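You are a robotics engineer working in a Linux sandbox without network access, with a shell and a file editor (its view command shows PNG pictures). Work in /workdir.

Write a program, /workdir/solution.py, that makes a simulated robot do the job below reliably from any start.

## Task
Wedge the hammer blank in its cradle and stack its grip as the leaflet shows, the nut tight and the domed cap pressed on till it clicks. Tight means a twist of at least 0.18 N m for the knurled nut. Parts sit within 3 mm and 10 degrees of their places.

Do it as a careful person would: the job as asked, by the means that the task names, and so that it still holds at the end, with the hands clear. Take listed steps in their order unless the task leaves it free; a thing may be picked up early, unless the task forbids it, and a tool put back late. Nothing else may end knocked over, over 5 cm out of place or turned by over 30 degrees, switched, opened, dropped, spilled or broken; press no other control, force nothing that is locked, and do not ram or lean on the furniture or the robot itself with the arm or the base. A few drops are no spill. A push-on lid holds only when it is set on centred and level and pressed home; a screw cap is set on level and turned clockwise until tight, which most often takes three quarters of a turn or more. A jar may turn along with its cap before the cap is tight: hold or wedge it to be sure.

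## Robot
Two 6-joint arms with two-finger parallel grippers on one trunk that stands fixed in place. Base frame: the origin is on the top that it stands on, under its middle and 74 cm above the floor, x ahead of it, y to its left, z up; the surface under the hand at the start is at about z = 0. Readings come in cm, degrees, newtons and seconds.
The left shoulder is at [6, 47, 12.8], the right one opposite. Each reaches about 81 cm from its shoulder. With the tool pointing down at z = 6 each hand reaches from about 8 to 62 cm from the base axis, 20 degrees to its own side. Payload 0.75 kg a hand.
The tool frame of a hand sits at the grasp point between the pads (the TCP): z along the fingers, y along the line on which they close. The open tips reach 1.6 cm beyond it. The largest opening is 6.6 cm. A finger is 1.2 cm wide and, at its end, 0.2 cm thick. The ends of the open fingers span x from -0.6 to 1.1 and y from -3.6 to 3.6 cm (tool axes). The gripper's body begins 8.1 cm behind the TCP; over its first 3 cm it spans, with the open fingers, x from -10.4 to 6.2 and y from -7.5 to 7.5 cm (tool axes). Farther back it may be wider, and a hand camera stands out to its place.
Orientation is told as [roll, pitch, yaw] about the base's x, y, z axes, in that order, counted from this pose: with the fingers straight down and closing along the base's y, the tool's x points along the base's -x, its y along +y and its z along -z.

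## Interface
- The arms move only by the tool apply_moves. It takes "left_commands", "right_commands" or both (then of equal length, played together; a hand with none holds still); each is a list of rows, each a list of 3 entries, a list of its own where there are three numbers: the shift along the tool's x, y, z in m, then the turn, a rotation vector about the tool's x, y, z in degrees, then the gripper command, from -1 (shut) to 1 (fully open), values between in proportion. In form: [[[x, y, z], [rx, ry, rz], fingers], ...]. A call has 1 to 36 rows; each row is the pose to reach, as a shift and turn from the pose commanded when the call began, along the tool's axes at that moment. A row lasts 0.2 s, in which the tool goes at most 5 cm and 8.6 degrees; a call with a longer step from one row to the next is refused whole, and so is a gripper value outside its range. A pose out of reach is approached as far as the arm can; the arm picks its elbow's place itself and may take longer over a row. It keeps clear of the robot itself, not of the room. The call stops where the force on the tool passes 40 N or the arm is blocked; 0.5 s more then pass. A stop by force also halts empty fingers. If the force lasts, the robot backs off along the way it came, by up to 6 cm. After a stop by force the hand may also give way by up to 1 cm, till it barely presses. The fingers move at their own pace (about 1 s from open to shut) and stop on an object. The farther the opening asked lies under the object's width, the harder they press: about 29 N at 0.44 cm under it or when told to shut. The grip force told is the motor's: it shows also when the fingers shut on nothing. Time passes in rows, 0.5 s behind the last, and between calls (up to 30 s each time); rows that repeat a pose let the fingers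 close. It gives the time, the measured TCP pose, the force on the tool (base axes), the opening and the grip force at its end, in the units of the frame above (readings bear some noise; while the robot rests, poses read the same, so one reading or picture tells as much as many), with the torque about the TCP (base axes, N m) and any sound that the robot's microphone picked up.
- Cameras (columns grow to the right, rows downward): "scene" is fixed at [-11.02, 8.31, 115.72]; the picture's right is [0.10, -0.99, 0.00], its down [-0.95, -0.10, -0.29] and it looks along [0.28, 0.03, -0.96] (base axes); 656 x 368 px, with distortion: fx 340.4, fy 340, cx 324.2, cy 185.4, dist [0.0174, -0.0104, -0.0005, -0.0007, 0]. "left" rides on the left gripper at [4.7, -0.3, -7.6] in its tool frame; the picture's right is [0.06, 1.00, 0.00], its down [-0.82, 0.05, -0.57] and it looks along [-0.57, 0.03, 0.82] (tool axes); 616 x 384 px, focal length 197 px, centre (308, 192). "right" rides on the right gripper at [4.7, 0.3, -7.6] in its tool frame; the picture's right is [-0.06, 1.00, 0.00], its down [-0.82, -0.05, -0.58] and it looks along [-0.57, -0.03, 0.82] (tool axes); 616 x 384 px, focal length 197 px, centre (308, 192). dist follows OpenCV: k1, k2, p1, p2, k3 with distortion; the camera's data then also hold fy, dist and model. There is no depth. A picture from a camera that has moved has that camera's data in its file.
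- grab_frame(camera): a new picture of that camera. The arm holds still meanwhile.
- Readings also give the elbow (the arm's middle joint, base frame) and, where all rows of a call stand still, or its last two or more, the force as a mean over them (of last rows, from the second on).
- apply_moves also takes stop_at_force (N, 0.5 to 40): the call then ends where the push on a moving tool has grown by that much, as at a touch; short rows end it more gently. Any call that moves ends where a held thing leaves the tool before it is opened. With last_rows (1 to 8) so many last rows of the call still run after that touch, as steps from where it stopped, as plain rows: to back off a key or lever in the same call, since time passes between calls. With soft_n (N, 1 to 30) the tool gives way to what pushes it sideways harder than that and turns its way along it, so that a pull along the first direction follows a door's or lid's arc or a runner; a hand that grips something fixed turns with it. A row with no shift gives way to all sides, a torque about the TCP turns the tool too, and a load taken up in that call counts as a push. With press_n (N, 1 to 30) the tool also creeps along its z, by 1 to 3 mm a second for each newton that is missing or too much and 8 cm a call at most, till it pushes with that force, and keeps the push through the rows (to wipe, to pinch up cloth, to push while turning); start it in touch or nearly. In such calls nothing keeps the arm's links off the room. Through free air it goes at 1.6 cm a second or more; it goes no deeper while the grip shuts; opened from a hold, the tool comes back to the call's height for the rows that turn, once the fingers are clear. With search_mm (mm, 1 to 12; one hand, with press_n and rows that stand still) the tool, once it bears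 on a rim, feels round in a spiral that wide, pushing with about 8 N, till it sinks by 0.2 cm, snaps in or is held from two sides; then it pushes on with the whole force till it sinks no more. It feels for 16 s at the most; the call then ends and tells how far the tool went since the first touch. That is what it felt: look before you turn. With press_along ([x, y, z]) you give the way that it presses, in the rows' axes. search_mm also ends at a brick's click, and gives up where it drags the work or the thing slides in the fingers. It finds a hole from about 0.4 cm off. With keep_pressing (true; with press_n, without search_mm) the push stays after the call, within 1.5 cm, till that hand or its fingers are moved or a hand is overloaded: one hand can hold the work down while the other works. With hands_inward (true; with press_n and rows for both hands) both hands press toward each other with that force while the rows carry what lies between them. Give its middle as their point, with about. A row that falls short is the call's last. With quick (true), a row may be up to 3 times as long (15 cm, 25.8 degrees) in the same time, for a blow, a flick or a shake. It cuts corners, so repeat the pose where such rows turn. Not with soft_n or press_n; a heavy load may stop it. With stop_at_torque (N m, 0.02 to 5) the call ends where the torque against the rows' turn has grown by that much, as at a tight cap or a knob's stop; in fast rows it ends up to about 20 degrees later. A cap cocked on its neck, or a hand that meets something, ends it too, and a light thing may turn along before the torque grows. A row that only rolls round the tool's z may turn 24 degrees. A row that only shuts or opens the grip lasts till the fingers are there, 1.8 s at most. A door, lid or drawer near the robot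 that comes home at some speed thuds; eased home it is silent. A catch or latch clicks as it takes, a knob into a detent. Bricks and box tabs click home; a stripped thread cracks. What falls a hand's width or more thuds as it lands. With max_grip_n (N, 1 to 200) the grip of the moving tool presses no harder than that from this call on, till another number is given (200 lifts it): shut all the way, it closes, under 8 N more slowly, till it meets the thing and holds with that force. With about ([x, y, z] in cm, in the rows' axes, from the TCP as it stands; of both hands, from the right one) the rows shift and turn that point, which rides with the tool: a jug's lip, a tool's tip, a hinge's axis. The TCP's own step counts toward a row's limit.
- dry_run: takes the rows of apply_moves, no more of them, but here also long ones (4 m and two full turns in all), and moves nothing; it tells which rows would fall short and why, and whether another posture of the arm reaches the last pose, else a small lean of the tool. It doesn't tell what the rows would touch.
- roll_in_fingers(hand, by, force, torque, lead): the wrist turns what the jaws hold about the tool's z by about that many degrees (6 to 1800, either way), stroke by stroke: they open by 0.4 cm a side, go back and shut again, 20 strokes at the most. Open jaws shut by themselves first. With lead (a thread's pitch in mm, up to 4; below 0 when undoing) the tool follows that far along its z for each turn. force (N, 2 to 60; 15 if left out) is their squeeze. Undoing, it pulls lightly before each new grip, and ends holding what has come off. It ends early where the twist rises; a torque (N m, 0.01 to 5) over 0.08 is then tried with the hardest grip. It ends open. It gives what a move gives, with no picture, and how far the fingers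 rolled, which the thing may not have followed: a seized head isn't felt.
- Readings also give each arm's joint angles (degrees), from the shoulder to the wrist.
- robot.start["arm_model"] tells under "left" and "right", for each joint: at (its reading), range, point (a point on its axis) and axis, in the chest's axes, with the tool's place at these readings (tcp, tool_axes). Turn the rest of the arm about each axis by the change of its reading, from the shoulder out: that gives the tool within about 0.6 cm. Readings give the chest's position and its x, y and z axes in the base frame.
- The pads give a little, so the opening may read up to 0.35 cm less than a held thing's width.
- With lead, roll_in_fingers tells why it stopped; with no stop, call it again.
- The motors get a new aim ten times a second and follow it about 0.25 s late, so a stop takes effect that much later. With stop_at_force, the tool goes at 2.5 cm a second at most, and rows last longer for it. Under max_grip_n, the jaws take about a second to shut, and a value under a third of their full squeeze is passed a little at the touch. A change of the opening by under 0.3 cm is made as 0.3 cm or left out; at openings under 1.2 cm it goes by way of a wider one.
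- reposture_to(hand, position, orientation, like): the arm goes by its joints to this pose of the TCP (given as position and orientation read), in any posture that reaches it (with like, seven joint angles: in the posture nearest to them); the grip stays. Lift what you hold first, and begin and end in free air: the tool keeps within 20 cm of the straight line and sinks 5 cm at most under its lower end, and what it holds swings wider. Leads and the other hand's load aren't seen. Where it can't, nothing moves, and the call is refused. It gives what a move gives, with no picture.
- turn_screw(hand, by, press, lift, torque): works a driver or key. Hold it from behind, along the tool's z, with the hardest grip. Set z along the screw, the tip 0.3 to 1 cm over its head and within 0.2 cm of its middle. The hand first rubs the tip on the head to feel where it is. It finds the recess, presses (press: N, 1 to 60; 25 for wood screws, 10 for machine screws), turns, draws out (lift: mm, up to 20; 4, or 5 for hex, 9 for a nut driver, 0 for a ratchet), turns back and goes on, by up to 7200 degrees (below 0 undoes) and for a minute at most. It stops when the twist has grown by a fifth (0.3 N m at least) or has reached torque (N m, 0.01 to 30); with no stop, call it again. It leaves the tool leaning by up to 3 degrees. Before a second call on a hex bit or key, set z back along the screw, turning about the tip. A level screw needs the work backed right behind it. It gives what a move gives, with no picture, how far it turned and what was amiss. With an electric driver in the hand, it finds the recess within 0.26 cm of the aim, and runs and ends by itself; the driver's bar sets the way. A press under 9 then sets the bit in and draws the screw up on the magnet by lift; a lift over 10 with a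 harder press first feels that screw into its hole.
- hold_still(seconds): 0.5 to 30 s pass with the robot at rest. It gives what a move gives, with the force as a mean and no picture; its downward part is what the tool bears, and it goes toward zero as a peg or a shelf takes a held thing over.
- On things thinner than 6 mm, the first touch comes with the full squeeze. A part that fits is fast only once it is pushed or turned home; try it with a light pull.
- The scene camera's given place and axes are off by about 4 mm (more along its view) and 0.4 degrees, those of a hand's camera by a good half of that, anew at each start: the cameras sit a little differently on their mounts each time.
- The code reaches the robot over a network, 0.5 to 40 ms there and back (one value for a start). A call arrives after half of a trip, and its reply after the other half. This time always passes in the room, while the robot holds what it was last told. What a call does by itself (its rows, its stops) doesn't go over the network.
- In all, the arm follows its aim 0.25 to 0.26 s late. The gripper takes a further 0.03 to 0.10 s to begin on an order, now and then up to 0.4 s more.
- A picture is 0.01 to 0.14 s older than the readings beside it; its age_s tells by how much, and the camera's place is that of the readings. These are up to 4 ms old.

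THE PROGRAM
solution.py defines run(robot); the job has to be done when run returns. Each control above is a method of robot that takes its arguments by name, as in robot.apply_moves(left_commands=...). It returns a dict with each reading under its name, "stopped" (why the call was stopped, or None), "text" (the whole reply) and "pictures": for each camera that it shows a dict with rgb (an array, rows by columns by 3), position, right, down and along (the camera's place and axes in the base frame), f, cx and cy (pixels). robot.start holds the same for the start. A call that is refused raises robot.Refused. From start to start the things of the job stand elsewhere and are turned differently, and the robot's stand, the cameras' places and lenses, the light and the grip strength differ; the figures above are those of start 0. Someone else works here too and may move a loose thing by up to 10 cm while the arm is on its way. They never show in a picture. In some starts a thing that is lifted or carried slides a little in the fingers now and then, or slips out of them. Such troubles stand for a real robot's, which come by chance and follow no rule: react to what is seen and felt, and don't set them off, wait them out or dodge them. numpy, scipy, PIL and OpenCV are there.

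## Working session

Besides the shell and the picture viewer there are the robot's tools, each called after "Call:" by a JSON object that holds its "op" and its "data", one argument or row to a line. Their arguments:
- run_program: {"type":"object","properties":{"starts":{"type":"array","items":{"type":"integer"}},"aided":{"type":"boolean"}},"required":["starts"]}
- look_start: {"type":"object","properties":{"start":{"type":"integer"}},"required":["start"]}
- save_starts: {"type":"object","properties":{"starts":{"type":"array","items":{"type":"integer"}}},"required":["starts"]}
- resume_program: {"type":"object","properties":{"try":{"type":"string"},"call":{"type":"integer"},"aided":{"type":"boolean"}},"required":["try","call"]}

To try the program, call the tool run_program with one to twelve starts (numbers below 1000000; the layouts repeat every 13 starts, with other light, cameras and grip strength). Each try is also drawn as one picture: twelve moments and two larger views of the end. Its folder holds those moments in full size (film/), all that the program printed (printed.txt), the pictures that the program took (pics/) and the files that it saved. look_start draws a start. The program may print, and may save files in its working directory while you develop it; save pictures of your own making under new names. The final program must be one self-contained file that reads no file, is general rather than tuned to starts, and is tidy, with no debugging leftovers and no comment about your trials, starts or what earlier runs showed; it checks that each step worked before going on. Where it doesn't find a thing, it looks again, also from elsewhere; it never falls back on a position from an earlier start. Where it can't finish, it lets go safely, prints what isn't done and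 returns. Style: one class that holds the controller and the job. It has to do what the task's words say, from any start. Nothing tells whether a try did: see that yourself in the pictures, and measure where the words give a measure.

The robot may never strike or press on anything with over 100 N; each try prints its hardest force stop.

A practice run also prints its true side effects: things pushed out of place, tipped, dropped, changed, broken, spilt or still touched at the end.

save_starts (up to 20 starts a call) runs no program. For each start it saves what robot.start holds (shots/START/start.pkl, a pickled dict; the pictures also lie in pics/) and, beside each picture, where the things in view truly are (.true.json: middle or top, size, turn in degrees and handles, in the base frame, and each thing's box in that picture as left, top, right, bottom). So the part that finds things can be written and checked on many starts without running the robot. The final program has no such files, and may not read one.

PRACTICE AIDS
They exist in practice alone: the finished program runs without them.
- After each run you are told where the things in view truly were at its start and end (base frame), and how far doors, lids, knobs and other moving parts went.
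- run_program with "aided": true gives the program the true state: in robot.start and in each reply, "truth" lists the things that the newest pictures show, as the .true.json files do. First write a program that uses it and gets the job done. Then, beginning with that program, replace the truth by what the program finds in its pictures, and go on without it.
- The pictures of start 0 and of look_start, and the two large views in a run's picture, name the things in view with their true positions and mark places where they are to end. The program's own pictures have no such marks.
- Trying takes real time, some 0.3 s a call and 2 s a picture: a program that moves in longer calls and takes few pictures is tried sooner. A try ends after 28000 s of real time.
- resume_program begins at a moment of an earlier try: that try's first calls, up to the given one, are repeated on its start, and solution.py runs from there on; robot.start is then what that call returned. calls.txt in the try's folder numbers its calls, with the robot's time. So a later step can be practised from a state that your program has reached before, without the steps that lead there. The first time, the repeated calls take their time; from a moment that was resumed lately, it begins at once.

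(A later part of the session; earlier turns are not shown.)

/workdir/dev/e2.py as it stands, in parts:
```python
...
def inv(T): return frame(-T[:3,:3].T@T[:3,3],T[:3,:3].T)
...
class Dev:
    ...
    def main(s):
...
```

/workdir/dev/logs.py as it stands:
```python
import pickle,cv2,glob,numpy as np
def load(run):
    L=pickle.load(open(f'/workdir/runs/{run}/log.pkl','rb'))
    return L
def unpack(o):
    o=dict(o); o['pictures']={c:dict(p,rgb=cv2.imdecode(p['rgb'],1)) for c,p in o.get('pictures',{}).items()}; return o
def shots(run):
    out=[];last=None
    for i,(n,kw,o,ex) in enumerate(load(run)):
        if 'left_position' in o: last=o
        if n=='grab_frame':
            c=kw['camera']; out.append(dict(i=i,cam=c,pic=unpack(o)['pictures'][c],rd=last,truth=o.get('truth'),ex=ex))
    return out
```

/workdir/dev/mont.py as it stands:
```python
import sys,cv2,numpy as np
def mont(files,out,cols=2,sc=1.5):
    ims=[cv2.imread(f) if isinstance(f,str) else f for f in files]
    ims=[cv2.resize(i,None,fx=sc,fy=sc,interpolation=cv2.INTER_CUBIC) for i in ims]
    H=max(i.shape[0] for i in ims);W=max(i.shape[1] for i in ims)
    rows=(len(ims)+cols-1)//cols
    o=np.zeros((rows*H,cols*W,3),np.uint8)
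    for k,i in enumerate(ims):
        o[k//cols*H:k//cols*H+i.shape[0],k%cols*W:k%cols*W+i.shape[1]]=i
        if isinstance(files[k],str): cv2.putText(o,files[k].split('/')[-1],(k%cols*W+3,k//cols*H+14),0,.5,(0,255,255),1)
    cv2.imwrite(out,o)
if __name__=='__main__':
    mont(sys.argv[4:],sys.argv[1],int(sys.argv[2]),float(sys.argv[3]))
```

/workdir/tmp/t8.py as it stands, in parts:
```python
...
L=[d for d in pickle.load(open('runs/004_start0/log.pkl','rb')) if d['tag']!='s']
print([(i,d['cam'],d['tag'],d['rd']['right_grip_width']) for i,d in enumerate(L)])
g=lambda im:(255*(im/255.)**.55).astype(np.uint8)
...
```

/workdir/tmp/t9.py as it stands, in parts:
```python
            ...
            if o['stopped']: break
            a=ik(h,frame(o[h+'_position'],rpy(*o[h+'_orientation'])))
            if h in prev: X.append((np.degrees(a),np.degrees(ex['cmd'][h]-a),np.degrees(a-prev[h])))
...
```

View /workdir/tmp/a.png

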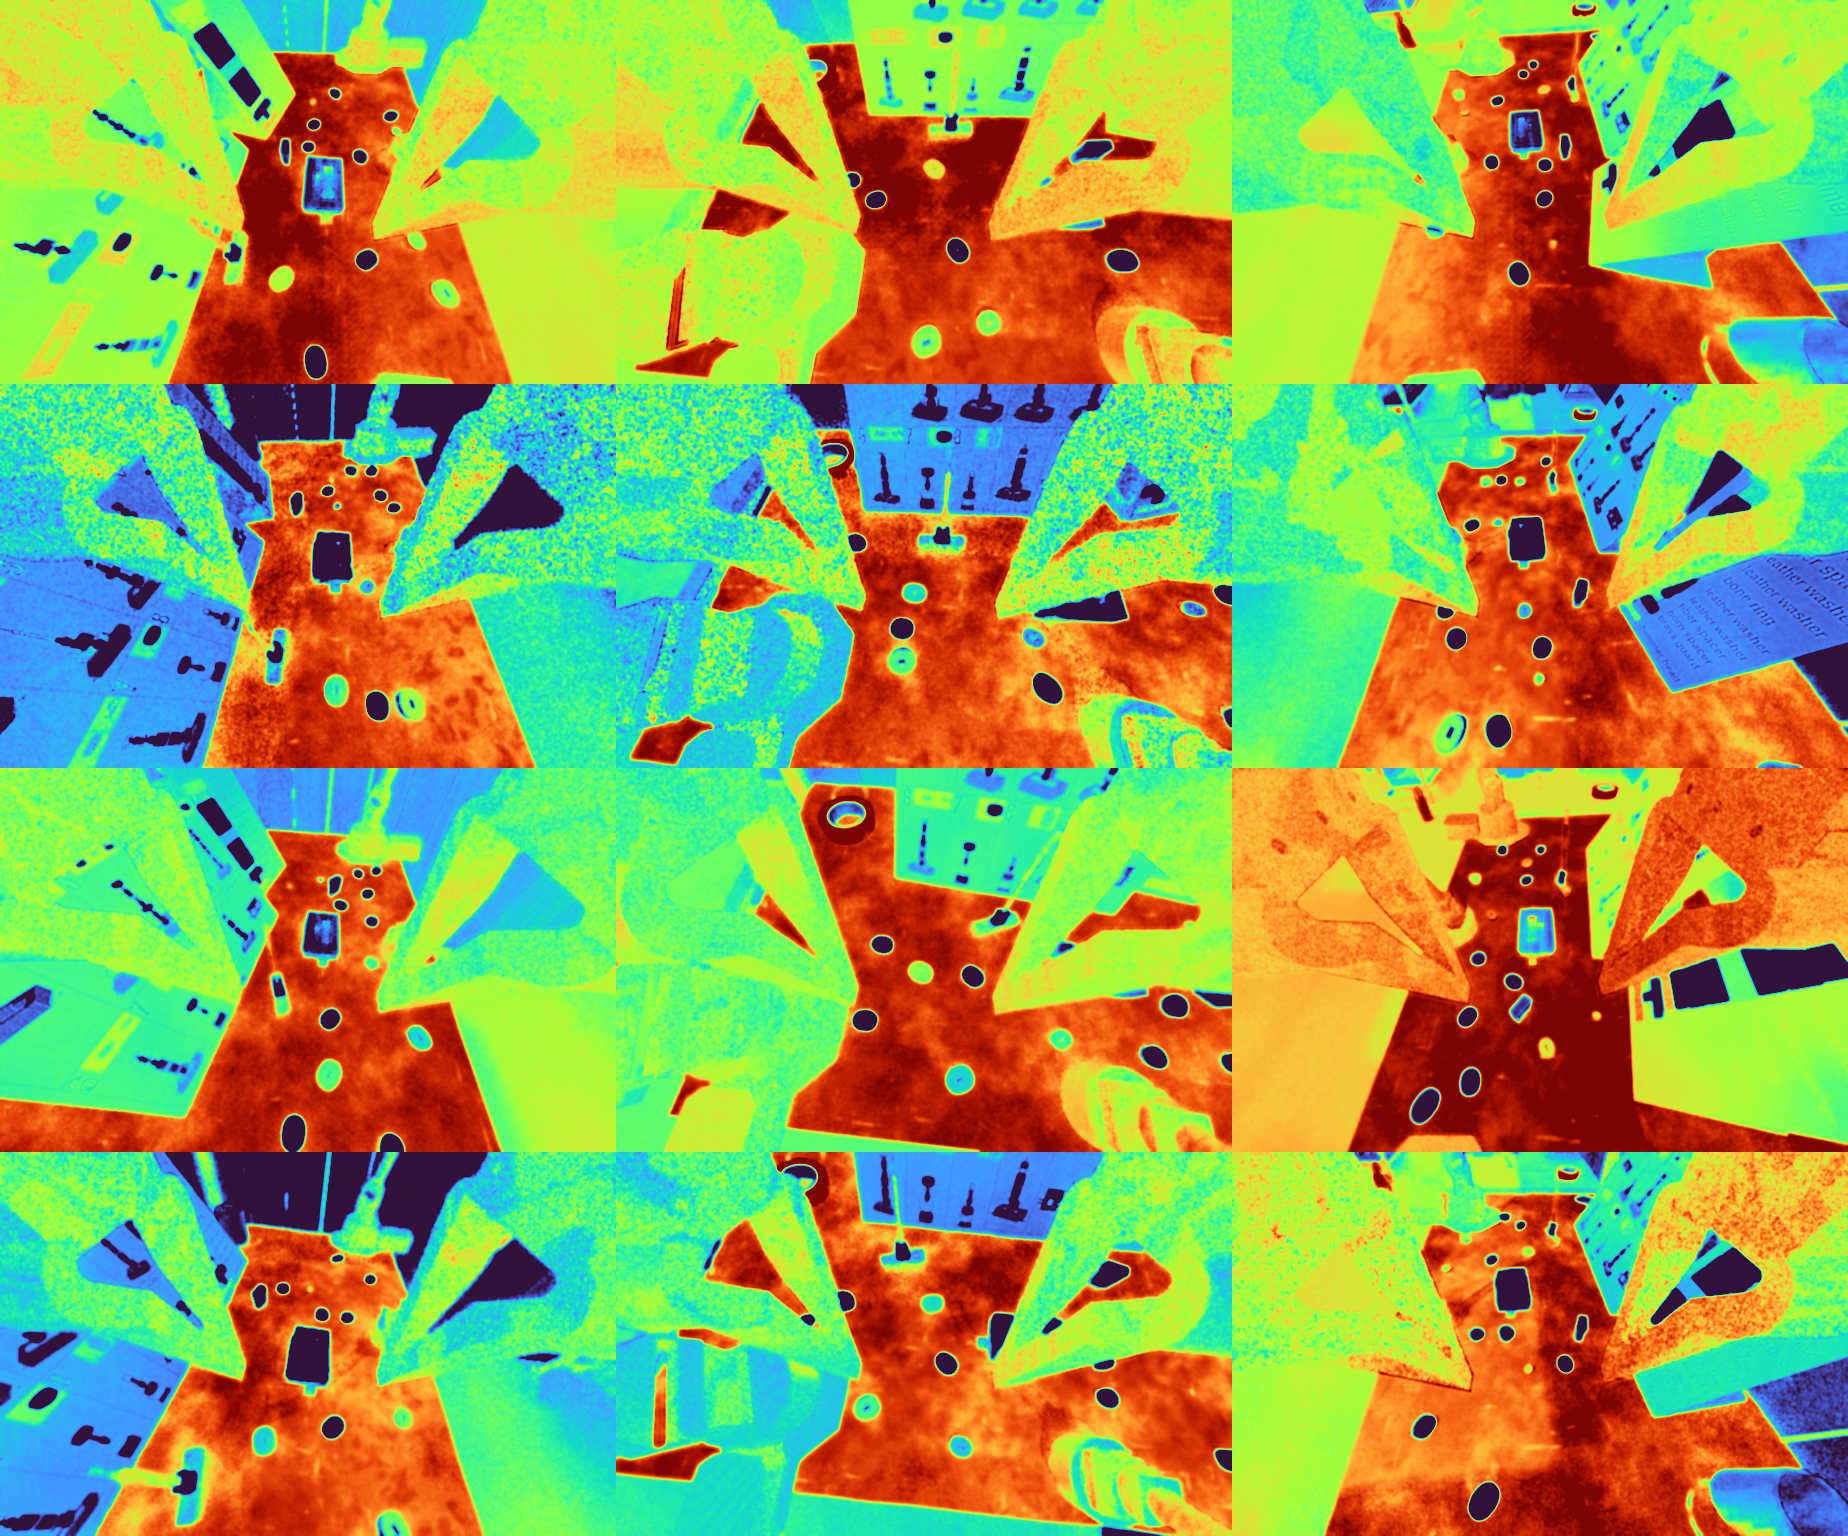

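```bash
mkdir -p /workdir/dev/src; cd /workdir/dev/src; cat > a_geometry.py <<'EOF'
"""Wedge the hammer blank in its cradle, stack its grip, tighten the nut and press the cap on.

Lengths are in cm and angles in radians unless said otherwise; poses are 4 x 4 matrices.
Every picture refines one Kalman filter that holds the errors of both arms and the poses of the things.
"""
from itertools import product
from types import SimpleNamespace

import cv2
import numpy as np
from scipy.optimize import linear_sum_assignment
from scipy.spatial.transform import Rotation

DEG = np.pi / 180
HANDS = ("left", "right")
SIDE = {"left": 1, "right": -1}


# ---------------------------------------------------------------- poses

def pose(place=(0, 0, 0), turn=None, yaw=0.0):
    T = np.eye(4)
    T[:3, :3] = about_z(yaw) if turn is None else turn
    T[:3, 3] = place
    return T


def about_z(angle):
    c, s, o = np.cos(angle), np.sin(angle), np.zeros(np.shape(angle))
    return np.stack([c, -s, o, s, c, o, o, o, o + 1], -1).reshape(o.shape + (3, 3))


def about_y(angle):
    c, s, o = np.cos(angle), np.sin(angle), np.zeros(np.shape(angle))
    return np.stack([c, o, s, o, o + 1, o, -s, o, c], -1).reshape(o.shape + (3, 3))


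def inverse(T):
    return pose(-T[:3, :3].T @ T[:3, 3], T[:3, :3].T)


def apply(T, points):
    """Points carried by a pose, or by each of a stack of poses."""
    return np.asarray(points) @ np.swapaxes(T[..., :3, :3], -1, -2) + (T[:3, 3] if T.ndim == 2 else T[:, None, :3, 3])


def nudge(x):
    """The pose of a shift and a rotation vector."""
    return pose(x[:3], cv2.Rodrigues(np.array(x[3:], float))[0])


def offset(A, B):
    """The shift and rotation vector that lead from pose A to pose B, in the axes of A."""
    T = inverse(A) @ B
    return np.r_[T[:3, 3], Rotation.from_matrix(T[:3, :3]).as_rotvec()]


def shifted(T, shift):
    return pose(T[:3, 3] + shift, T[:3, :3])


def raised(T, height):
    return shifted(T, (0, 0, height))


def heading(T):
    return np.arctan2(T[1, 0], T[0, 0])


def aim(place, yaw, tilt=0.0):
    """A tool pose: fingers down and tilted toward yaw, the camera behind them (degrees)."""
    return pose(place, about_z(yaw * DEG) @ about_y(np.pi - tilt * DEG))


# ---------------------------------------------------------------- arms

SHOULDER = {hand: np.array([6, 47 * SIDE[hand], 12.8]) for hand in HANDS}
UPPER_ARM, ELBOW_CRANK, FOREARM, WRIST_TO_TCP = 30.0, 5.95, 30.0, 20.0


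def forward(hand, joints):
    """Tool pose and the corners of the arm (crank, elbow, wrist) for one posture or a stack of them."""
    q = np.moveaxis(np.asarray(joints), -1, 0)
    R = about_z(q[0]) @ about_y(q[1])
    crank = SHOULDER[hand] + UPPER_ARM * R[..., 2]
    elbow = crank + ELBOW_CRANK * R[..., 0]
    R = R @ about_y(q[2])
    wrist = elbow + FOREARM * R[..., 2]
    R = R @ about_z(q[3]) @ about_y(q[4]) @ about_z(q[5])
    T = np.zeros(R.shape[:-2] + (4, 4))
    T[..., :3, :3], T[..., :3, 3], T[..., 3, 3] = R, wrist + WRIST_TO_TCP * R[..., 2], 1
    return T, (crank, elbow, wrist)


def backward(hand, T):
    """The elbow-up posture that reaches a tool pose; a pose out of reach gives a straight elbow."""
    x, y, z = T[:3, 3] - WRIST_TO_TCP * T[:3, 2] - SHOULDER[hand]
    upper, crank = np.hypot(UPPER_ARM, ELBOW_CRANK), np.arctan2(ELBOW_CRANK, UPPER_ARM)
    bend = np.arccos(np.clip((x * x + y * y + z * z - upper ** 2 - FOREARM ** 2) / (2 * upper * FOREARM), -1, 1))
    waist = np.arctan2(y, x)
    shoulder = np.arctan2(np.hypot(x, y), z) - np.arctan2(FOREARM * np.sin(bend), upper + FOREARM * np.cos(bend)) - crank
    M = (about_z(waist) @ about_y(shoulder + bend + crank)).T @ T[:3, :3]
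    return np.array([waist, shoulder, bend + crank, np.arctan2(M[1, 2], M[0, 2]),
                     np.arccos(np.clip(M[2, 2], -1, 1)), np.arctan2(M[2, 1], -M[2, 0])])


# ---------------------------------------------------------------- shapes

def box(x0, x1, y0, y1, z):
    return np.array([[x1, y0, z], [x1, y1, z], [x0, y1, z], [x0, y0, z]], float)


def rectangle(length, width, z):
    return box(-length / 2, length / 2, -width / 2, width / 2, z)


def oval(length, width, z, corners=32):
    t = np.arange(corners) * 2 * np.pi / corners
    return np.c_[length / 2 * np.cos(t), width / 2 * np.sin(t), np.full(corners, z)]


def solid(low, high, smooth=False, hide=""):
    """The convex body between two outlines.

    An edge is its two ends, the normals of its two faces, and whether it shows only as a silhouette;
    hide names the edges that never show: those of the low or the high outline, or the side ones.
    """
    low2, high2 = np.roll(low, -1, 0), np.roll(high, -1, 0)
    end = np.cross(low[1] - low[0], low[2] - low[1])
    normals = np.r_[np.cross(low2 + high2 - low - high, high + high2 - low - low2), [end, end]]
    on_face, corners = np.r_[low, low[:1], high[:1]], np.r_[low, high]
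    normals *= (np.sign(((on_face - corners.mean(0)) * normals).sum(1)) / np.linalg.norm(normals, axis=1))[:, None]
    sides, zero = normals[:-2], np.zeros((len(low), 1))
    edges = {"low": np.c_[low, low2, sides, zero + normals[-2], zero],
             "high": np.c_[high, high2, sides, zero + normals[-1], zero],
             "side": np.c_[low, high, sides, np.roll(sides, 1, 0), zero + smooth]}
    return SimpleNamespace(normals=normals, depths=(normals * on_face).sum(1), corners=corners,
                           frame=np.concatenate(list(edges.values())),
                           edges=[rows for name, rows in edges.items() if name not in hide])


def along_edges(edges, counts):
    """Evenly spread points on edges, and the direction of the edge at each."""
    index = np.repeat(np.arange(len(edges)), counts)
    share = (np.arange(len(index)) - np.repeat(np.cumsum(counts) - counts, counts) + 0.5) / counts[index]
    step = edges[index, 3:6] - edges[index, :3]
    return edges[index, :3] + step * share[:, None], step


def shape(*solids, lines=(), spacing=0.6):
    """A thing made of convex bodies, with lines on its level faces and a cloud of points for clearance checks."""
    edges = [rows for part in solids for rows in part.edges]
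    edges += [np.c_[line[:-1], line[1:], np.tile([0, 0, 1, 0, 0, 1, 0], (len(line) - 1, 1))] for line in lines]
    frame = np.concatenate([part.frame for part in solids])
    counts = np.floor(np.linalg.norm(frame[:, 3:6] - frame[:, :3], axis=1) / spacing).astype(int)
    corners = np.concatenate([part.corners for part in solids])
    cloud = np.r_[corners, along_edges(frame, counts)[0]]
    cloud = cloud[np.sort(np.unique(np.round(cloud / spacing * 1.3), axis=0, return_index=True)[1])]
    middle = (corners.min(0) + corners.max(0)) / 2
    return SimpleNamespace(solids=solids, edges=np.concatenate(edges), corners=corners, cloud=cloud, middle=middle,
                           size=np.ptp(corners, axis=0), radius=np.linalg.norm(corners - middle, axis=1).max())


def loop(outline):
    return np.r_[outline, outline[:1]]


def ring(length, width, height, hole=None):
    hole = rectangle(1.2, 0.7, height) if hole is None else hole
    return shape(solid(oval(length, width, 0), oval(length, width, height), True), lines=[loop(hole)])


def head_section(x, side):
    a, b = side / 2, side / 2 - 0.4
    return np.array([[x, y, 1.3 + z] for y, z in ((a, -b), (a, b), (b, a), (-b, a), (-a, b), (-a, -b), (-b, -a), (b, -a))])


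def card(width):
    """A standing card, with its origin in the middle of its front foot and x toward its back."""
    return shape(solid(box(0, 19.3, -width / 2, width / 2, 0), box(9.5, 9.8, -width / 2, width / 2, 26.5)), spacing=1.2)


def cradle():
    """The bolted block, with its origin under the pocket and y toward the wedge's notch."""
    top = 2.77
    pocket = [(4.33, -1.38), (4.33, 1.38), (1.88, 1.38), (1.88, 2.95), (-1.88, 2.95), (-1.88, 1.38), (-4.33, 1.38), (-4.33, -1.38)]
    tab = np.array([[6.18, -1.22, 0.1], [8.43, -1.22, 0.1], [8.43, 1.22, 0.1], [6.18, 1.22, 0.1]])
    return shape(solid(box(-6.18, 6.18, -2.97, 4.58, 0), box(-6.18, 6.18, -2.97, 4.58, top)),
                 lines=[loop(np.c_[pocket, np.full(8, top)]), tab, tab * [-1, 1, 1]])


def blank():
    return shape(solid(head_section(-4, 2.6), head_section(4, 2.6), hide="low high"),
                 *(solid(head_section(4 * end, 2.6), head_section(4.25 * end, 2.2), hide="low") for end in (-1, 1)),
                 solid(rectangle(2.15, 1.38, 2.6), rectangle(1.68, 1.25, 4.05), hide="high"),
                 solid(rectangle(1.68, 1.25, 4.05), rectangle(2.0, 1.25, SHOULDER_Z), hide="low"),
                 solid(rectangle(1.09, 0.58, SHOULDER_Z), rectangle(1.09, 0.58, TANG_Z), True, hide="high"),
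                 solid(rectangle(1.09, 0.58, TANG_Z), rectangle(0.59, 0.58, TANG_Z + 0.5), True, hide="low high"),
                 solid(oval(0.59, 0.59, TANG_Z + 0.5, 12), oval(0.59, 0.59, STUD_Z, 12), True, hide="low"))


SHOULDER_Z, TANG_Z, STUD_Z = 5.5, 15.8, 18.75        # on the blank: the grip's seat, the flat tang's end, the stud's tip
SHAPES = {
    "cradle": cradle(),
    "blank": blank(),
    "leaflet": card(42),
    "chart": card(20),
    "wedge": shape(solid(rectangle(3.6, 1.4, 0.3), rectangle(3.6, 1.6, 4.6), hide="low"),
                   solid(rectangle(3.36, 1.14, 0), rectangle(3.6, 1.4, 0.3), hide="high side")),
    "guard": ring(4.0, 3.0, 0.8),
    "horn": ring(3.2, 2.6, 1.0),
    "fiber": ring(3.2, 2.6, 0.8),
    "leather": ring(3.45, 2.73, 1.1),
    "bone": ring(3.6, 2.95, 1.2),
    "pommel": ring(4.0, 3.2, 1.0),
    "nut": ring(2.64, 2.64, 1.2, oval(0.72, 0.72, 1.2, 16)),
    "cap": shape(solid(oval(1.6, 1.6, 0, 20), oval(1.6, 1.6, 1.0, 20), True, hide="high"),
                 solid(oval(1.6, 1.6, 1.0, 20), oval(0.68, 0.68, 1.6, 20), True, hide="low")),
}
GRIP = ("guard", "horn", "fiber", "leather", "leather", "bone", "leather", "leather", "fiber", "horn", "pommel")
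SMALL_PARTS = ("wedge", *GRIP, "nut", "cap")
KINDS = tuple(dict.fromkeys(SMALL_PARTS))
ROUND = ("nut", "cap")

OPEN = 6.6


def fingers(opening):
    """The two fingers in the tool frame."""
    def section(side, x0, x1, y0, y1, z):
        return box(x0, x1, *sorted(side * (opening / 2 + np.array([y0, y1]))), z)
    parts = []
    for side in (-1, 1):
        parts += [solid(section(side, -0.6, 0.6, 0, 0.25, 1.6), section(side, -2.2, 2.3, 0.2, 2.4, -5.6)),
                  solid(section(side, 1.0, 2.5, 0.35, 2.2, -4.2), section(side, -2.2, 3.1, 0.35, 2.5, -5.1)),
                  solid(section(side, -2.2, 3.1, 0.35, 2.5, -5.1), section(side, -2.2, 3.1, 0.35, 2.5, -8.1))]
    return parts


def depth_in(parts, points):
    """How far points lie outside the nearest of some convex bodies; below zero inside."""
    return np.min([(points @ part.normals.T - part.depths).max(-1) for part in parts], axis=0)


def hidden(parts, eye, points, grow=-0.03):
    """Whether convex bodies stand between an eye and each of the points."""
    out = np.zeros(len(points), bool)
    for part in parts:
        near = points @ part.normals.T - part.depths - grow
        far = eye @ part.normals.T - part.depths - grow
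        cross = near / np.where(near == far, 1e-9, near - far)
        enters = np.where((near > 0) & (far <= 0), cross, 0).max(1)
        leaves = np.where((near <= 0) & (far > 0), cross, 1).min(1)
        out |= (enters < leaves) & ~((near > 0) & (far > 0)).any(1)
    return out


EOF
cat > b_pictures.py <<'EOF'
# ---------------------------------------------------------------- pictures

CELL, MAP_CORNER, MAP_SHAPE = 0.15, np.array([-12.0, -60.0]), (400, 800)     # the bench seen from above: rows x, columns y
MAP_X, MAP_Y = np.indices(MAP_SHAPE, np.float32) * CELL + MAP_CORNER.astype(np.float32)[:, None, None]


def project(lens, points):
    return points[..., :2] / np.maximum(points[..., 2:], 0.3) * lens[0] + lens[1:]


def pixels(image, where):
    """The image's values at an array of (column, row) places."""
    where = where.astype(np.float32)
    return cv2.remap(image, where[..., 0], where[..., 1], cv2.INTER_LINEAR, borderMode=cv2.BORDER_REPLICATE)


def outline_points(model, seen, lens, step=3.0):
    """Points on the edges of a model that a camera sees, every few pixels, and the edges' directions."""
    eye, edges = inverse(seen)[:3, 3], model.edges
    first, second = (((eye - edges[:, :3]) * edges[:, k:k + 3]).sum(1) for k in (6, 9))
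    shows = np.where(edges[:, 12] > 0, first * second < 0, (first > 0) | (second > 0))
    length = np.linalg.norm(project(lens, apply(seen, edges[:, :3])) - project(lens, apply(seen, edges[:, 3:6])), axis=1)
    points, directions = along_edges(edges, np.where(shows, np.clip(np.round(length / step), 1, 60), 0).astype(int))
    free = ~hidden(model.solids, eye, points) & (apply(seen, points)[:, 2] > 2)
    return points[free], directions[free]


def edge_lines(seen, lens, points, directions):
    """Where edge points lie in the picture, their normals, and how a nudge of the model moves them along these."""
    inside = apply(seen, points)
    where = project(lens, inside)
    tangent = project(lens, inside + 1e-3 * directions @ seen[:3, :3].T) - where
    normal = tangent[:, ::-1] * [1, -1] / (np.linalg.norm(tangent, axis=1, keepdims=True) + 1e-12)
    slope = np.c_[normal, -(normal * inside[:, :2]).sum(1) / inside[:, 2]] * lens[0] / inside[:, 2:] @ seen[:3, :3]
    return where, normal, np.c_[slope, np.cross(points, slope)]


def edge_profiles(view, where, normal, reach):
    """Edge strength along each normal at half-pixel steps; 1 stands for a plain edge."""
    steps = np.arange(-reach - 1, reach + 1.01, 0.5)
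    line = where[:, None] + normal[:, None] * steps[:, None]
    tangent = (normal[:, ::-1] * [1, -1])[:, None]
    colour = sum(pixels(view.smooth, line + k * tangent) for k in (-1.2, 0, 1.2)) / 3
    level = np.linalg.norm(colour[:, 1:-1], axis=2).mean(1, keepdims=True)
    return steps[1:-1], np.linalg.norm(colour[:, 2:] - colour[:, :-2], axis=2) / (2.5 + 0.02 * level)


def nearest_edges(view, where, normal, reach):
    """The distance to the likeliest edge along each normal, and its strength."""
    steps, strength = edge_profiles(view, where, normal, reach)
    peak = (strength[:, 1:-1] >= strength[:, :-2]) & (strength[:, 1:-1] > strength[:, 2:])
    merit = np.sqrt(strength[:, 1:-1]) * peak * np.exp(-0.5 * (steps[1:-1] / (0.8 * reach)) ** 2)
    k, i = merit.argmax(1) + 1, np.arange(len(where))
    a, b, c = strength[i, k - 1], strength[i, k], strength[i, k + 1]
    found = merit.max(1) > 0
    return found * (steps[k] + 0.25 * (a - c) / np.minimum(a - 2 * b + c, -1e-6)), found * b


def tones(rgb):
    """Red against cyan, green against blue and lightness, on log scales: shadows change only the last."""
    image = cv2.GaussianBlur(rgb.astype(np.float32), (0, 0), 0.8)
    r, g, b = np.moveaxis(np.log(np.maximum(image - 0.8 * np.percentile(image[::4, ::4], 1) + 5, 4)), 2, 0)
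    return np.dstack([r - (g + b) / 2, g - b, (r + g + b) / 3]).astype(np.float32)


def best_rectangle(inside, outside, length, width, allowed, yaws):
    """The level pose at which a rectangle best covers one map, with a rim around it on another, and its merit."""
    shrink, rim = 2, 1.2
    inside, outside, allowed = (cv2.resize(m.astype(np.float32), None, fx=1 / shrink, fy=1 / shrink,
                                           interpolation=cv2.INTER_AREA) for m in (inside, outside, allowed))
    half = int(np.hypot(length / 2 + rim, width / 2 + rim) / CELL / shrink) + 1
    x, y = np.mgrid[-half:half + 1, -half:half + 1] * CELL * shrink
    best = (-np.inf, None)
    for yaw in yaws:
        out = np.maximum(abs(x * np.cos(yaw) + y * np.sin(yaw)) - length / 2, abs(y * np.cos(yaw) - x * np.sin(yaw)) - width / 2)
        merit = sum(cv2.filter2D(image, -1, (kernel / kernel.sum()).astype(np.float32), borderType=cv2.BORDER_CONSTANT)
                    for image, kernel in ((inside, (out < 0) & (out > -2.5)), (outside, (out > 0.2) & (out < rim)))) / 2
        merit[allowed < 0.5] = -1
        cell = np.unravel_index(merit.argmax(), merit.shape)
        if merit[cell] > best[0]:
            best = (float(merit[cell]), pose((*(MAP_CORNER + (np.array(cell) * shrink + (shrink - 1) / 2) * CELL), 0), yaw=yaw))
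    return best


EOF
cat > c_filter.py <<'EOF'
# ---------------------------------------------------------------- the job

# Expected errors of an arm's readings: joint zeros, the place of its base, the mount of its camera.
ARM_DOUBT = np.r_[np.array([0.5, 0.5, 0.6, 2.5, 2.5, 2.5]) * DEG, 0.5, 0.5, 0.3, np.full(3, 0.3 * DEG),
                  np.full(3, 0.15), np.full(3, 0.25 * DEG)]
ARM_DRIFT = np.r_[np.array([0.02, 0.02, 0.03, 0.05, 0.05, 0.05]) * DEG, np.full(3, 0.015), np.zeros(9)]


def doubt(x, y, z, roll, pitch, yaw):
    """Standard deviations of a pose, from cm and degrees."""
    return np.array([x, y, z, roll * DEG, pitch * DEG, yaw * DEG])


def lying(shift, yaw):
    """The doubt of a thing that rests on the bench."""
    return doubt(shift, shift, 0.005, 0.05, 0.05, yaw)


class HammerJob:
    def __init__(self, robot):
        self.robot = robot
        self.reply = robot.start
        self.random = np.random.default_rng(0)
        self.errors = {hand: np.zeros(18) for hand in HANDS}
        self.covariance = np.diag(np.tile(ARM_DOUBT ** 2, 2))
        self.mount = {hand: inverse(self.read_pose(hand)) @ self.told_camera(robot.start["pictures"][hand]) for hand in HANDS}
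        self.last_look = {hand: self.joints(hand) for hand in HANDS}
        self.things = []
        self.setup_motion()

    # ------------------------------------------------------------ where the hands truly are

    def read_pose(self, hand):
        turn = Rotation.from_euler("xyz", self.reply[hand + "_orientation"], degrees=True).as_matrix()
        return pose(self.reply[hand + "_position"], turn @ about_y(np.pi))

    @staticmethod
    def told_camera(picture):
        axes = np.c_[picture["right"], picture["down"], picture["along"]]
        return pose(picture["position"], Rotation.from_matrix(axes).as_matrix())

    def joints(self, hand):
        return backward(hand, self.read_pose(hand))

    def opening(self, hand):
        return self.reply[hand + "_grip_width"]

    @staticmethod
    def base_error(hand, errors):
        return pose(SHOULDER[hand]) @ nudge(errors[6:12]) @ pose(-SHOULDER[hand])

    def tool(self, hand, joints=None, errors=None):
        """The true tool pose at these joint readings."""
        joints = self.joints(hand) if joints is None else joints
        errors = self.errors[hand] if errors is None else errors
        return self.base_error(hand, errors) @ forward(hand, joints + errors[:6])[0]

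    def posture(self, hand, T):
        """The joint readings at which the tool truly has this pose."""
        return backward(hand, inverse(self.base_error(hand, self.errors[hand])) @ T) - self.errors[hand][:6]

    def camera_on_tool(self, hand, errors=None):
        return self.mount[hand] @ nudge((self.errors[hand] if errors is None else errors)[12:])

    def camera(self, view, errors=None):
        return self.tool(view.hand, view.joints, errors) @ self.camera_on_tool(view.hand, errors)

    # ------------------------------------------------------------ where the things are

    def add_thing(self, kind, T, spread):
        thing = SimpleNamespace(kind=kind, pose=T, holder=None, built=False, slot=len(self.covariance),
                                votes=np.zeros(len(KINDS)), sightings=0)
        self.covariance = np.pad(self.covariance, (0, 6))
        self.things.append(thing)
        self.put(thing, T, spread)
        return thing

    def put(self, thing, T, spread, holder=None):
        """Start afresh with a thing's pose: in the base frame, or in the tool frame of the hand that holds it."""
        thing.pose, thing.holder = T, holder
        own = slice(thing.slot, thing.slot + 6)
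        self.covariance[own], self.covariance[:, own] = 0, 0
        self.loosen(thing, spread)

    def loosen(self, thing, spread):
        own = np.arange(thing.slot, thing.slot + 6)
        self.covariance[own, own] += spread ** 2

    def where(self, thing):
        return thing.pose if thing.holder is None else self.tool(thing.holder) @ thing.pose

    def the(self, kind):
        return next((thing for thing in self.things if thing.kind == kind), None)

    def seen_pose(self, view, thing, errors=None):
        """A thing's pose in the frame of a view's camera."""
        if thing.holder == view.hand:
            return inverse(self.camera_on_tool(view.hand, errors)) @ thing.pose
        return inverse(self.camera(view, errors)) @ self.where(thing)

    def look(self, hand):
        picture = self.robot.grab_frame(camera=hand)["pictures"][hand]
        joints = backward(hand, self.told_camera(picture) @ inverse(self.mount[hand]))
        own = np.arange(18) + 18 * HANDS.index(hand)
        self.covariance[own, own] += ARM_DRIFT ** 2 * min(1, abs(joints - self.last_look[hand]).max() / (30 * DEG))
        self.last_look[hand] = joints
        rgb = np.ascontiguousarray(picture["rgb"])
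        return SimpleNamespace(hand=hand, joints=joints, rgb=rgb, smooth=cv2.GaussianBlur(rgb.astype(np.float32), (0, 0), 0.6),
                               lens=np.array([picture["f"], picture["cx"] - 0.5, picture["cy"] - 0.5]),
                               fingers=fingers(self.opening(hand)), bench=None)

    def visible_edges(self, view, thing, seen):
        """Edge points of a thing that neither the fingers nor other things hide."""
        points, directions = outline_points(SHAPES[thing.kind], seen, view.lens)
        inside = apply(seen, points)
        where = project(view.lens, inside)
        on_tool = self.camera_on_tool(view.hand)
        free = (where > 4).all(1) & (where < np.array(view.rgb.shape[1::-1]) - 5).all(1)
        free &= ~hidden(view.fingers, on_tool[:3, 3], apply(on_tool, inside), 0.1)
        to_camera = inverse(self.camera(view))
        for other in self.things:
            if other is not thing and free.any():
                to_other = inverse(to_camera @ self.where(other))
                free[free] = ~hidden(SHAPES[other.kind].solids, to_other[:3, 3], apply(to_other, inside[free]))
        return points[free], directions[free]

    def rough_fit(self, view, points, directions, seen, spread):
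        """Of many nudges drawn from the spread, the one that lays the most edge points on edges."""
        where, normal, slopes = edge_lines(seen, view.lens, points, directions)
        reach = int(np.clip(3 * np.sqrt(((slopes @ spread) * slopes).sum(1).max()), 3, 30))
        steps, strength = edge_profiles(view, where, normal, reach)
        merit = np.tanh(strength / 2.5)
        root, best, index = np.linalg.cholesky(spread), np.zeros(6), np.arange(len(points))
        for scale in (1.3, 0.6, 0.3, 0.15):
            draws = best + np.r_[np.zeros((1, 6)), scale * self.random.standard_normal((500, 6))]
            column = np.clip(np.round((draws @ root.T @ slopes.T - steps[0]) * 2).astype(int), 0, len(steps) - 1)
            best = draws[(merit[index, column].mean(1) - 0.004 * (draws ** 2).sum(1)).argmax()]
        return root @ best

    def fit(self, view, thing, expected, spread):
        """Lay a thing's edges on the picture's, starting from a pose and its covariance."""
        seen, weight = expected, np.linalg.inv(spread)
        for stage, reach in enumerate((0, 4, 3, 2, 2)):
            if stage in (0, 1, 3):
                points, directions = self.visible_edges(view, thing, seen)
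                if len(points) < 12:
                    return None
            if stage == 0:
                seen = seen @ nudge(self.rough_fit(view, points, directions, seen, spread))
                continue
            where, normal, slopes = edge_lines(seen, view.lens, points, directions)
            gap, strength = nearest_edges(view, where, normal, reach)
            trust = np.clip(strength - 0.4, 0, 1)
            trust *= min(1, 40 / (trust.sum() + 1e-9)) / 0.45 ** 2
            moved, step = offset(expected, seen), np.zeros(6)
            for _ in range(4):
                w = trust / (1 + ((gap - slopes @ step) / (0.25 * reach)) ** 2)
                sharpness = weight + slopes.T @ (slopes * w[:, None])
                step = np.linalg.solve(sharpness, slopes.T @ (w * gap) - weight @ moved)
            seen = seen @ nudge(step)
        moved = offset(expected, seen)
        match = np.clip(strength - 0.4, 0, 1) * np.exp(-0.5 * ((gap - slopes @ step) / 0.7) ** 2)
        return SimpleNamespace(seen=seen, moved=moved, spread=np.linalg.inv(sharpness), match=match.mean(),
                               count=len(points), surprise=moved @ weight @ moved)

    def expectation(self, view, thing):
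        """A thing's pose in the camera, its slope with respect to the filter's state, and its covariance."""
        expected, errors = self.seen_pose(view, thing), self.errors[view.hand]
        slope = np.zeros((6, len(self.covariance)))
        slope[:, thing.slot:thing.slot + 6] = np.eye(6)
        for k, step in enumerate(np.eye(18) * 1e-4):
            slope[:, 18 * HANDS.index(view.hand) + k] = offset(expected, self.seen_pose(view, thing, errors + step)) / 1e-4
        ray = SHAPES[thing.kind].middle - inverse(expected)[:3, 3]
        spread = slope @ self.covariance @ slope.T + np.diag(doubt(0.01, 0.01, 0.01, 0.1, 0.1, 0.1) ** 2)
        spread[:3, :3] += 0.001 ** 2 * (ray @ ray) * np.eye(3) + (0.03 / SHAPES[thing.kind].size.max()) ** 2 * np.outer(ray, ray)
        return expected, slope, spread

    def observe(self, view, thing, least=0.4):
        """Correct the filter by a thing's edges; False where the picture does not show it as expected."""
        if apply(self.seen_pose(view, thing), SHAPES[thing.kind].middle)[2] < 3:
            return False
        expected, slope, spread = self.expectation(view, thing)
        found = self.fit(view, thing, expected, spread)
        self.note_fit(view, thing, found)
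        if found is None or found.match < least or found.surprise > 30:
            return False
        gain = self.covariance @ slope.T @ np.linalg.inv(spread)
        change = gain @ found.moved
        self.covariance -= gain @ (spread - found.spread) @ gain.T
        self.covariance = (self.covariance + self.covariance.T) / 2
        for k, hand in enumerate(HANDS):
            self.errors[hand] = self.errors[hand] + change[18 * k:18 * k + 18]
        for other in self.things:
            other.pose = other.pose @ nudge(change[other.slot:other.slot + 6])
        return True

    def note_fit(self, view, thing, found):
        pass

EOF
cat > d_finding.py <<'EOF'
    # ------------------------------------------------------------ finding things

    def bench_map(self, view):
        """The view laid out on the bench: its tones against the bare bench near by, and where it shows the bench at all."""
        camera, on_tool = self.camera(view), self.camera_on_tool(view.hand)
        inside = apply(inverse(camera).astype(np.float32), np.dstack([MAP_X, MAP_Y, np.zeros_like(MAP_X)]))
        where = project(view.lens.astype(np.float32), inside)
        open_view = np.zeros(view.rgb.shape[:2], np.uint8)
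        open_view[2:-2, 2:-2] = 1
        for part in view.fingers:
            outline = cv2.convexHull(project(view.lens, apply(inverse(on_tool), part.corners)).astype(np.int32))
            cv2.fillConvexPoly(open_view, outline, 0)
        reach = np.linalg.norm(inside, axis=2)
        shown = (pixels(cv2.erode(open_view, np.ones((7, 7))), where) > 0) & (inside[..., 2] > 2) & (reach < 2.2 * camera[2, 3])
        tone = pixels(tones(view.rgb), where)
        middle = shown & (MAP_X > -5) & (MAP_X < 32) & (abs(MAP_Y) < 45)
        if middle.sum() < 500:
            return SimpleNamespace(tone=tone * 0, shown=shown & False, reach=reach, eye=camera[:3, 3])
        usual = np.percentile(tone[middle][:, 0], 35)
        bare = (shown & (abs(tone[..., 0] - usual) < 0.12)).astype(np.float32)
        small = cv2.resize(np.dstack([tone * bare[..., None], bare]), None, fx=0.25, fy=0.25, interpolation=cv2.INTER_AREA)
        small = cv2.GaussianBlur(small, (0, 0), 3.5) + 1e-3 * small.mean((0, 1)) / small[..., 3].mean()
        tone -= cv2.resize(small[..., :3] / small[..., 3:], MAP_SHAPE[::-1])
        return SimpleNamespace(tone=tone, shown=shown, reach=reach, eye=camera[:3, 3])

    def find_cradle(self, view):
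        """Find the cradle in a view of an arm that is not calibrated yet."""
        bench = self.bench_map(view)
        wood = np.clip((bench.tone[..., 0] - 0.15) / 0.15, 0, 1) * bench.shown
        bare = (bench.tone[..., 0] < 0.12) * bench.shown
        merit, T = best_rectangle(wood, bare, 13.5, 8.2, (MAP_X < 32) & (abs(MAP_Y) < 25), np.arange(0, 180, 6) * DEG)
        print('cradle merit',merit,T[:3,3],heading(T)/DEG)
        if merit < 0.6:
            return False
        T[:2, 3] += (bench.eye[:2] - T[:2, 3]) * 1.4 / bench.eye[2]
        probe = SimpleNamespace(kind="cradle")
        known, self.things = self.things, []
        spread = np.diag(doubt(0.5, 0.5, 0.8, 3, 3, 3) ** 2)
        fits = [self.fit(view, probe, inverse(self.camera(view)) @ T @ pose(yaw=yaw) @ pose((0, -0.8, 0)), spread)
                for yaw in (0, np.pi, 0, np.pi)]
        self.things = known
        print([round(f.match,2) for f in fits if f])
        found = max((f for f in fits if f), key=lambda f: f.match, default=None)
        if found is None or found.match < 0.5:
            return False
        cradle = self.the("cradle")
        if cradle is None:
            T = self.camera(view) @ found.seen
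            cradle = self.add_thing("cradle", pose((*T[:2, 3], 0), yaw=heading(T)), lying(4, 8))
        for _ in range(3):
            expected, slope, spread = self.expectation(view, cradle)
            self.correct(self.covariance @ slope.T @ np.linalg.solve(spread + found.spread, offset(expected, found.seen)))
        gain = self.covariance @ slope.T @ np.linalg.inv(spread + 4 * found.spread)
        self.covariance -= gain @ slope @ self.covariance
        return True

EOF
python3 - <<'EOF'
import re
p='/workdir/dev/src/c_filter.py'; s=open(p).read()
s=s.replace('''        change = gain @ found.moved
        self.covariance -= gain @ (spread - found.spread) @ gain.T
        self.covariance = (self.covariance + self.covariance.T) / 2
        for k, hand''','''        self.correct(gain @ found.moved)
        self.covariance -= gain @ (spread - found.spread) @ gain.T
        self.covariance = (self.covariance + self.covariance.T) / 2
        return True

    def correct(self, change):
        for k, hand''').replace('''            other.pose = other.pose @ nudge(change[other.slot:other.slot + 6])
        return True
''','''            other.pose = other.pose @ nudge(change[other.slot:other.slot + 6])
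''')
open(p,'w').write(s)
EOF
cat > e_motion.py <<'EOF'
    def setup_motion(self):
        pass

EOF
cd /workdir; cat > dev/build.sh <<'EOF'
cd /workdir; cat dev/src/*.py > dev/main.py
EOF
sh dev/build.sh; cat > dev/viz.py <<'EOF'
import sys; sys.path.insert(0,'/workdir/dev')
from main import *
from logs import *
from mont import mont
np.set_printoptions(precision=2,suppress=True,linewidth=200)
NAME={'forged hammer blank':'blank','oak wedge':'wedge','brass guard':'guard','horn spacer':'horn','fiber spacer':'fiber','leather washer':'leather','bone ring':'bone','steel pommel':'pommel','knurled nut':'nut','domed cap':'cap','leaflet':'leaflet','grip chart':'chart'}
def overlay(job,view,sc=2,fing=False,gamma=.7):
    im=cv2.resize((255*(view.rgb[:,:,::-1]/255.)**gamma).astype(np.uint8),None,fx=sc,fy=sc,interpolation=cv2.INTER_CUBIC)
    for t in job.things:
        if t.holder not in (None,view.hand): continue
        seen=job.seen_pose(view,t); P,_=job.visible_edges(view,t,seen)
        for u in (project(view.lens,apply(seen,P))+.5)*sc-.5: cv2.circle(im,(int(round(u[0])),int(round(u[1]))),1 if sc>2.5 else 0,(0,255,255),-1)
    if fing:
        for p in view.fingers:
            o=cv2.convexHull((project(view.lens,apply(inverse(job.camera_on_tool(view.hand)),p.corners))*sc).astype(np.int32)); cv2.polylines(im,[o],True,(0,0,255),1)
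    return im[::-1,::-1].copy()
class Replay:
    def __init__(s,run): s.start=unpack(load(run)[0][2]); s.shots=shots(run)
    def grab_frame(s,camera): return {'pictures':{camera:s.now['pic']}}
    def view(s,job,d):
        s.now=d; job.reply=d['rd']; return job.look(d['cam'])
EOF
cat > tmp/t11.py <<'EOF'
import sys;sys.path.insert(0,'dev')
from viz import *
import time
class J(HammerJob):
    def note_fit(s,v,t,f): print('%s:%s'%(t.kind[:2],'-' if f is None else '%.2f/%d/%.0f'%(f.match,f.count,f.surprise)),end=' ')
out=[]
for st in (0,4,6,9):
    R=Replay(f'006_start{st}'); j=J(R); t0=time.time(); V=[]
    for o in (0,12):
        v=R.view(j,R.shots[o+3]); print(j.find_cradle(v)); V.append(v)
        for i in (4,8,9,6,2,5,1,7,10):
            v=R.view(j,R.shots[o+i]); j.observe(v,j.the('cradle')); V.append(v)
        h=v.hand; e=j.errors[h]; print('\n',h,e[:6]/DEG,e[6:9],e[9:12]/DEG,e[12:15],j.the('cradle').pose[:3,3],heading(j.the('cradle').pose)/DEG)
    print(time.time()-t0)
    out+=[overlay(j,V[k],1.5,True) for k in (0,13)]
mont(out[2:],'tmp/a.png',2,1)
EOF
python3 tmp/t11.py
```

```text
cradle merit 0.9084088206291199 [17.77  5.77  0.  ] 90.0
[np.float64(0.73), np.float64(0.92), np.float64(0.73), np.float64(0.92)]
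True
cr:0.89/185/0 cr:0.94/200/0 cr:0.89/176/2 cr:0.88/209/0 cr:0.95/128/1 cr:0.89/205/1 cr:0.88/139/3 cr:0.75/38/0 cr:0.92/182/2 
 left [-0.02  0.24 -0.51  2.12  1.82 -0.78] [ 0.   -0.03 -0.14] [ 0.18 -0.13 -0.01] [-0.02  0.1  -0.13] [18.04  8.42  0.  ] -89.42086294095463
cradle merit 0.842910647392273 [18.38 13.27  0.  ] 90.0
[np.float64(0.75), np.float64(0.61), np.float64(0.55), np.float64(0.92)]
True
cr:0.93/140/1 cr:0.89/81/1 cr:0.93/159/0 cr:0.97/69/0 cr:0.95/93/0 cr:0.91/245/1 cr:0.90/117/0 cr:0.90/21/0 cr:0.94/150/0 
 right [ 0.01  0.1  -0.11 -0.32  2.09  0.61] [0.22 0.18 0.11] [-0.05 -0.01  0.  ] [-0.    0.02 -0.05] [17.5   8.14  0.  ] -89.91711509495649
0.6833927631378174
cradle merit 0.9153292179107666 [16.57  2.77  0.  ] 90.0
[np.float64(0.68), np.float64(0.86), np.float64(0.68), np.float64(0.86)]
True
cr:0.85/221/2 cr:0.86/206/3 cr:0.82/183/1 cr:0.83/177/1 cr:0.90/116/3 cr:0.83/233/1 cr:0.85/137/1 cr:0.90/96/1 cr:0.87/183/0 
 left [-0.03  0.27 -0.97  3.9  -1.21 -2.53] [-0.04  0.02 -0.07] [ 0.11  0.25 -0.01] [ 0.2  -0.07 -0.09] [19.76  3.58 -0.  ] -88.68258636910193
cradle merit 0.9209645986557007 [18.97  3.67  0.  ] 90.0
[np.float64(0.75), np.float64(0.93), np.float64(0.76), np.float64(0.93)]
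True
cr:0.94/177/2 cr:0.94/144/3 cr:0.93/164/1 cr:0.95/121/1 cr:0.91/105/1 cr:0.92/223/1 cr:0.92/123/2 cr:0.88/100/0 cr:0.95/157/0 
 right [ 0.27  0.1  -0.51 -0.86 -0.37  0.84] [0.37 0.2  0.08] [0.   0.11 0.1 ] [ 0.14 -0.15 -0.19] [18.63  3.2  -0.  ] -89.84414877240347
0.6350359916687012
cradle merit 0.8902673721313477 [19.57 -1.12  0.  ] 90.0
[np.float64(0.68), np.float64(0.87), np.float64(0.68), np.float64(0.87)]
True
cr:0.82/194/1 cr:0.81/175/5 cr:0.83/174/1 cr:0.91/153/1 cr:0.90/105/0 cr:0.84/217/0 cr:0.90/122/1 cr:0.61/15/0 cr:0.82/156/0 
 left [-0.    0.28 -0.29 -1.49 -1.88 -2.15] [-0.04  0.02 -0.07] [ 0.13 -0.08 -0.  ] [0.03 0.21 0.23] [18.39 -2.16  0.  ] -90.37964364130377
cradle merit 0.8829652667045593 [19.88  0.38  0.  ] 90.0
[np.float64(0.7), np.float64(0.87), np.float64(0.7), np.float64(0.87)]
True
cr:0.86/208/3 cr:0.88/185/2 cr:0.88/179/1 cr:0.89/173/1 cr:0.93/110/1 cr:0.87/213/1 cr:0.86/127/3 cr:- cr:0.87/140/0 
 right [-0.31  0.12 -0.68  0.34  1.77 -2.78] [ 0.2  -0.05 -0.03] [-0.04  0.12 -0.11] [-0.2  -0.01 -0.25] [18.16 -2.13  0.  ] -90.39820639703015
0.6693792343139648
cradle merit 0.9073225259780884 [21.38  8.77  0.  ] 90.0
[np.float64(0.58), np.float64(0.8), np.float64(0.6), np.float64(0.79)]
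True
cr:0.93/165/1 cr:0.86/214/2 cr:0.88/181/0 cr:0.84/201/0 cr:0.86/127/0 cr:0.90/181/1 cr:0.82/130/1 cr:0.63/37/0 cr:0.84/183/0 
 left [ 0.06 -0.1  -0.09 -4.78 -1.29 -1.36] [0.08 0.01 0.09] [-0.05  0.15  0.02] [ 0.08 -0.04 -0.06] [17.47  7.39 -0.  ] -91.54635281557
cradle merit 0.8360018730163574 [15.97 10.27  0.  ] 96.0
[np.float64(0.77), np.float64(0.92), np.float64(0.77), np.float64(0.92)]
True
cr:0.93/146/0 cr:0.92/104/2 cr:0.94/162/2 cr:0.97/61/1 cr:0.92/96/2 cr:0.93/217/0 cr:0.88/125/1 cr:0.90/118/4 cr:0.93/174/1 
 right [ 0.06  0.11  0.07 -2.55 -0.63  3.99] [-0.44 -0.02  0.27] [-0.1  -0.04  0.02] [-0.08  0.14 -0.13] [18.49  7.55 -0.  ] -90.67802093360481
0.6469666957855225
```

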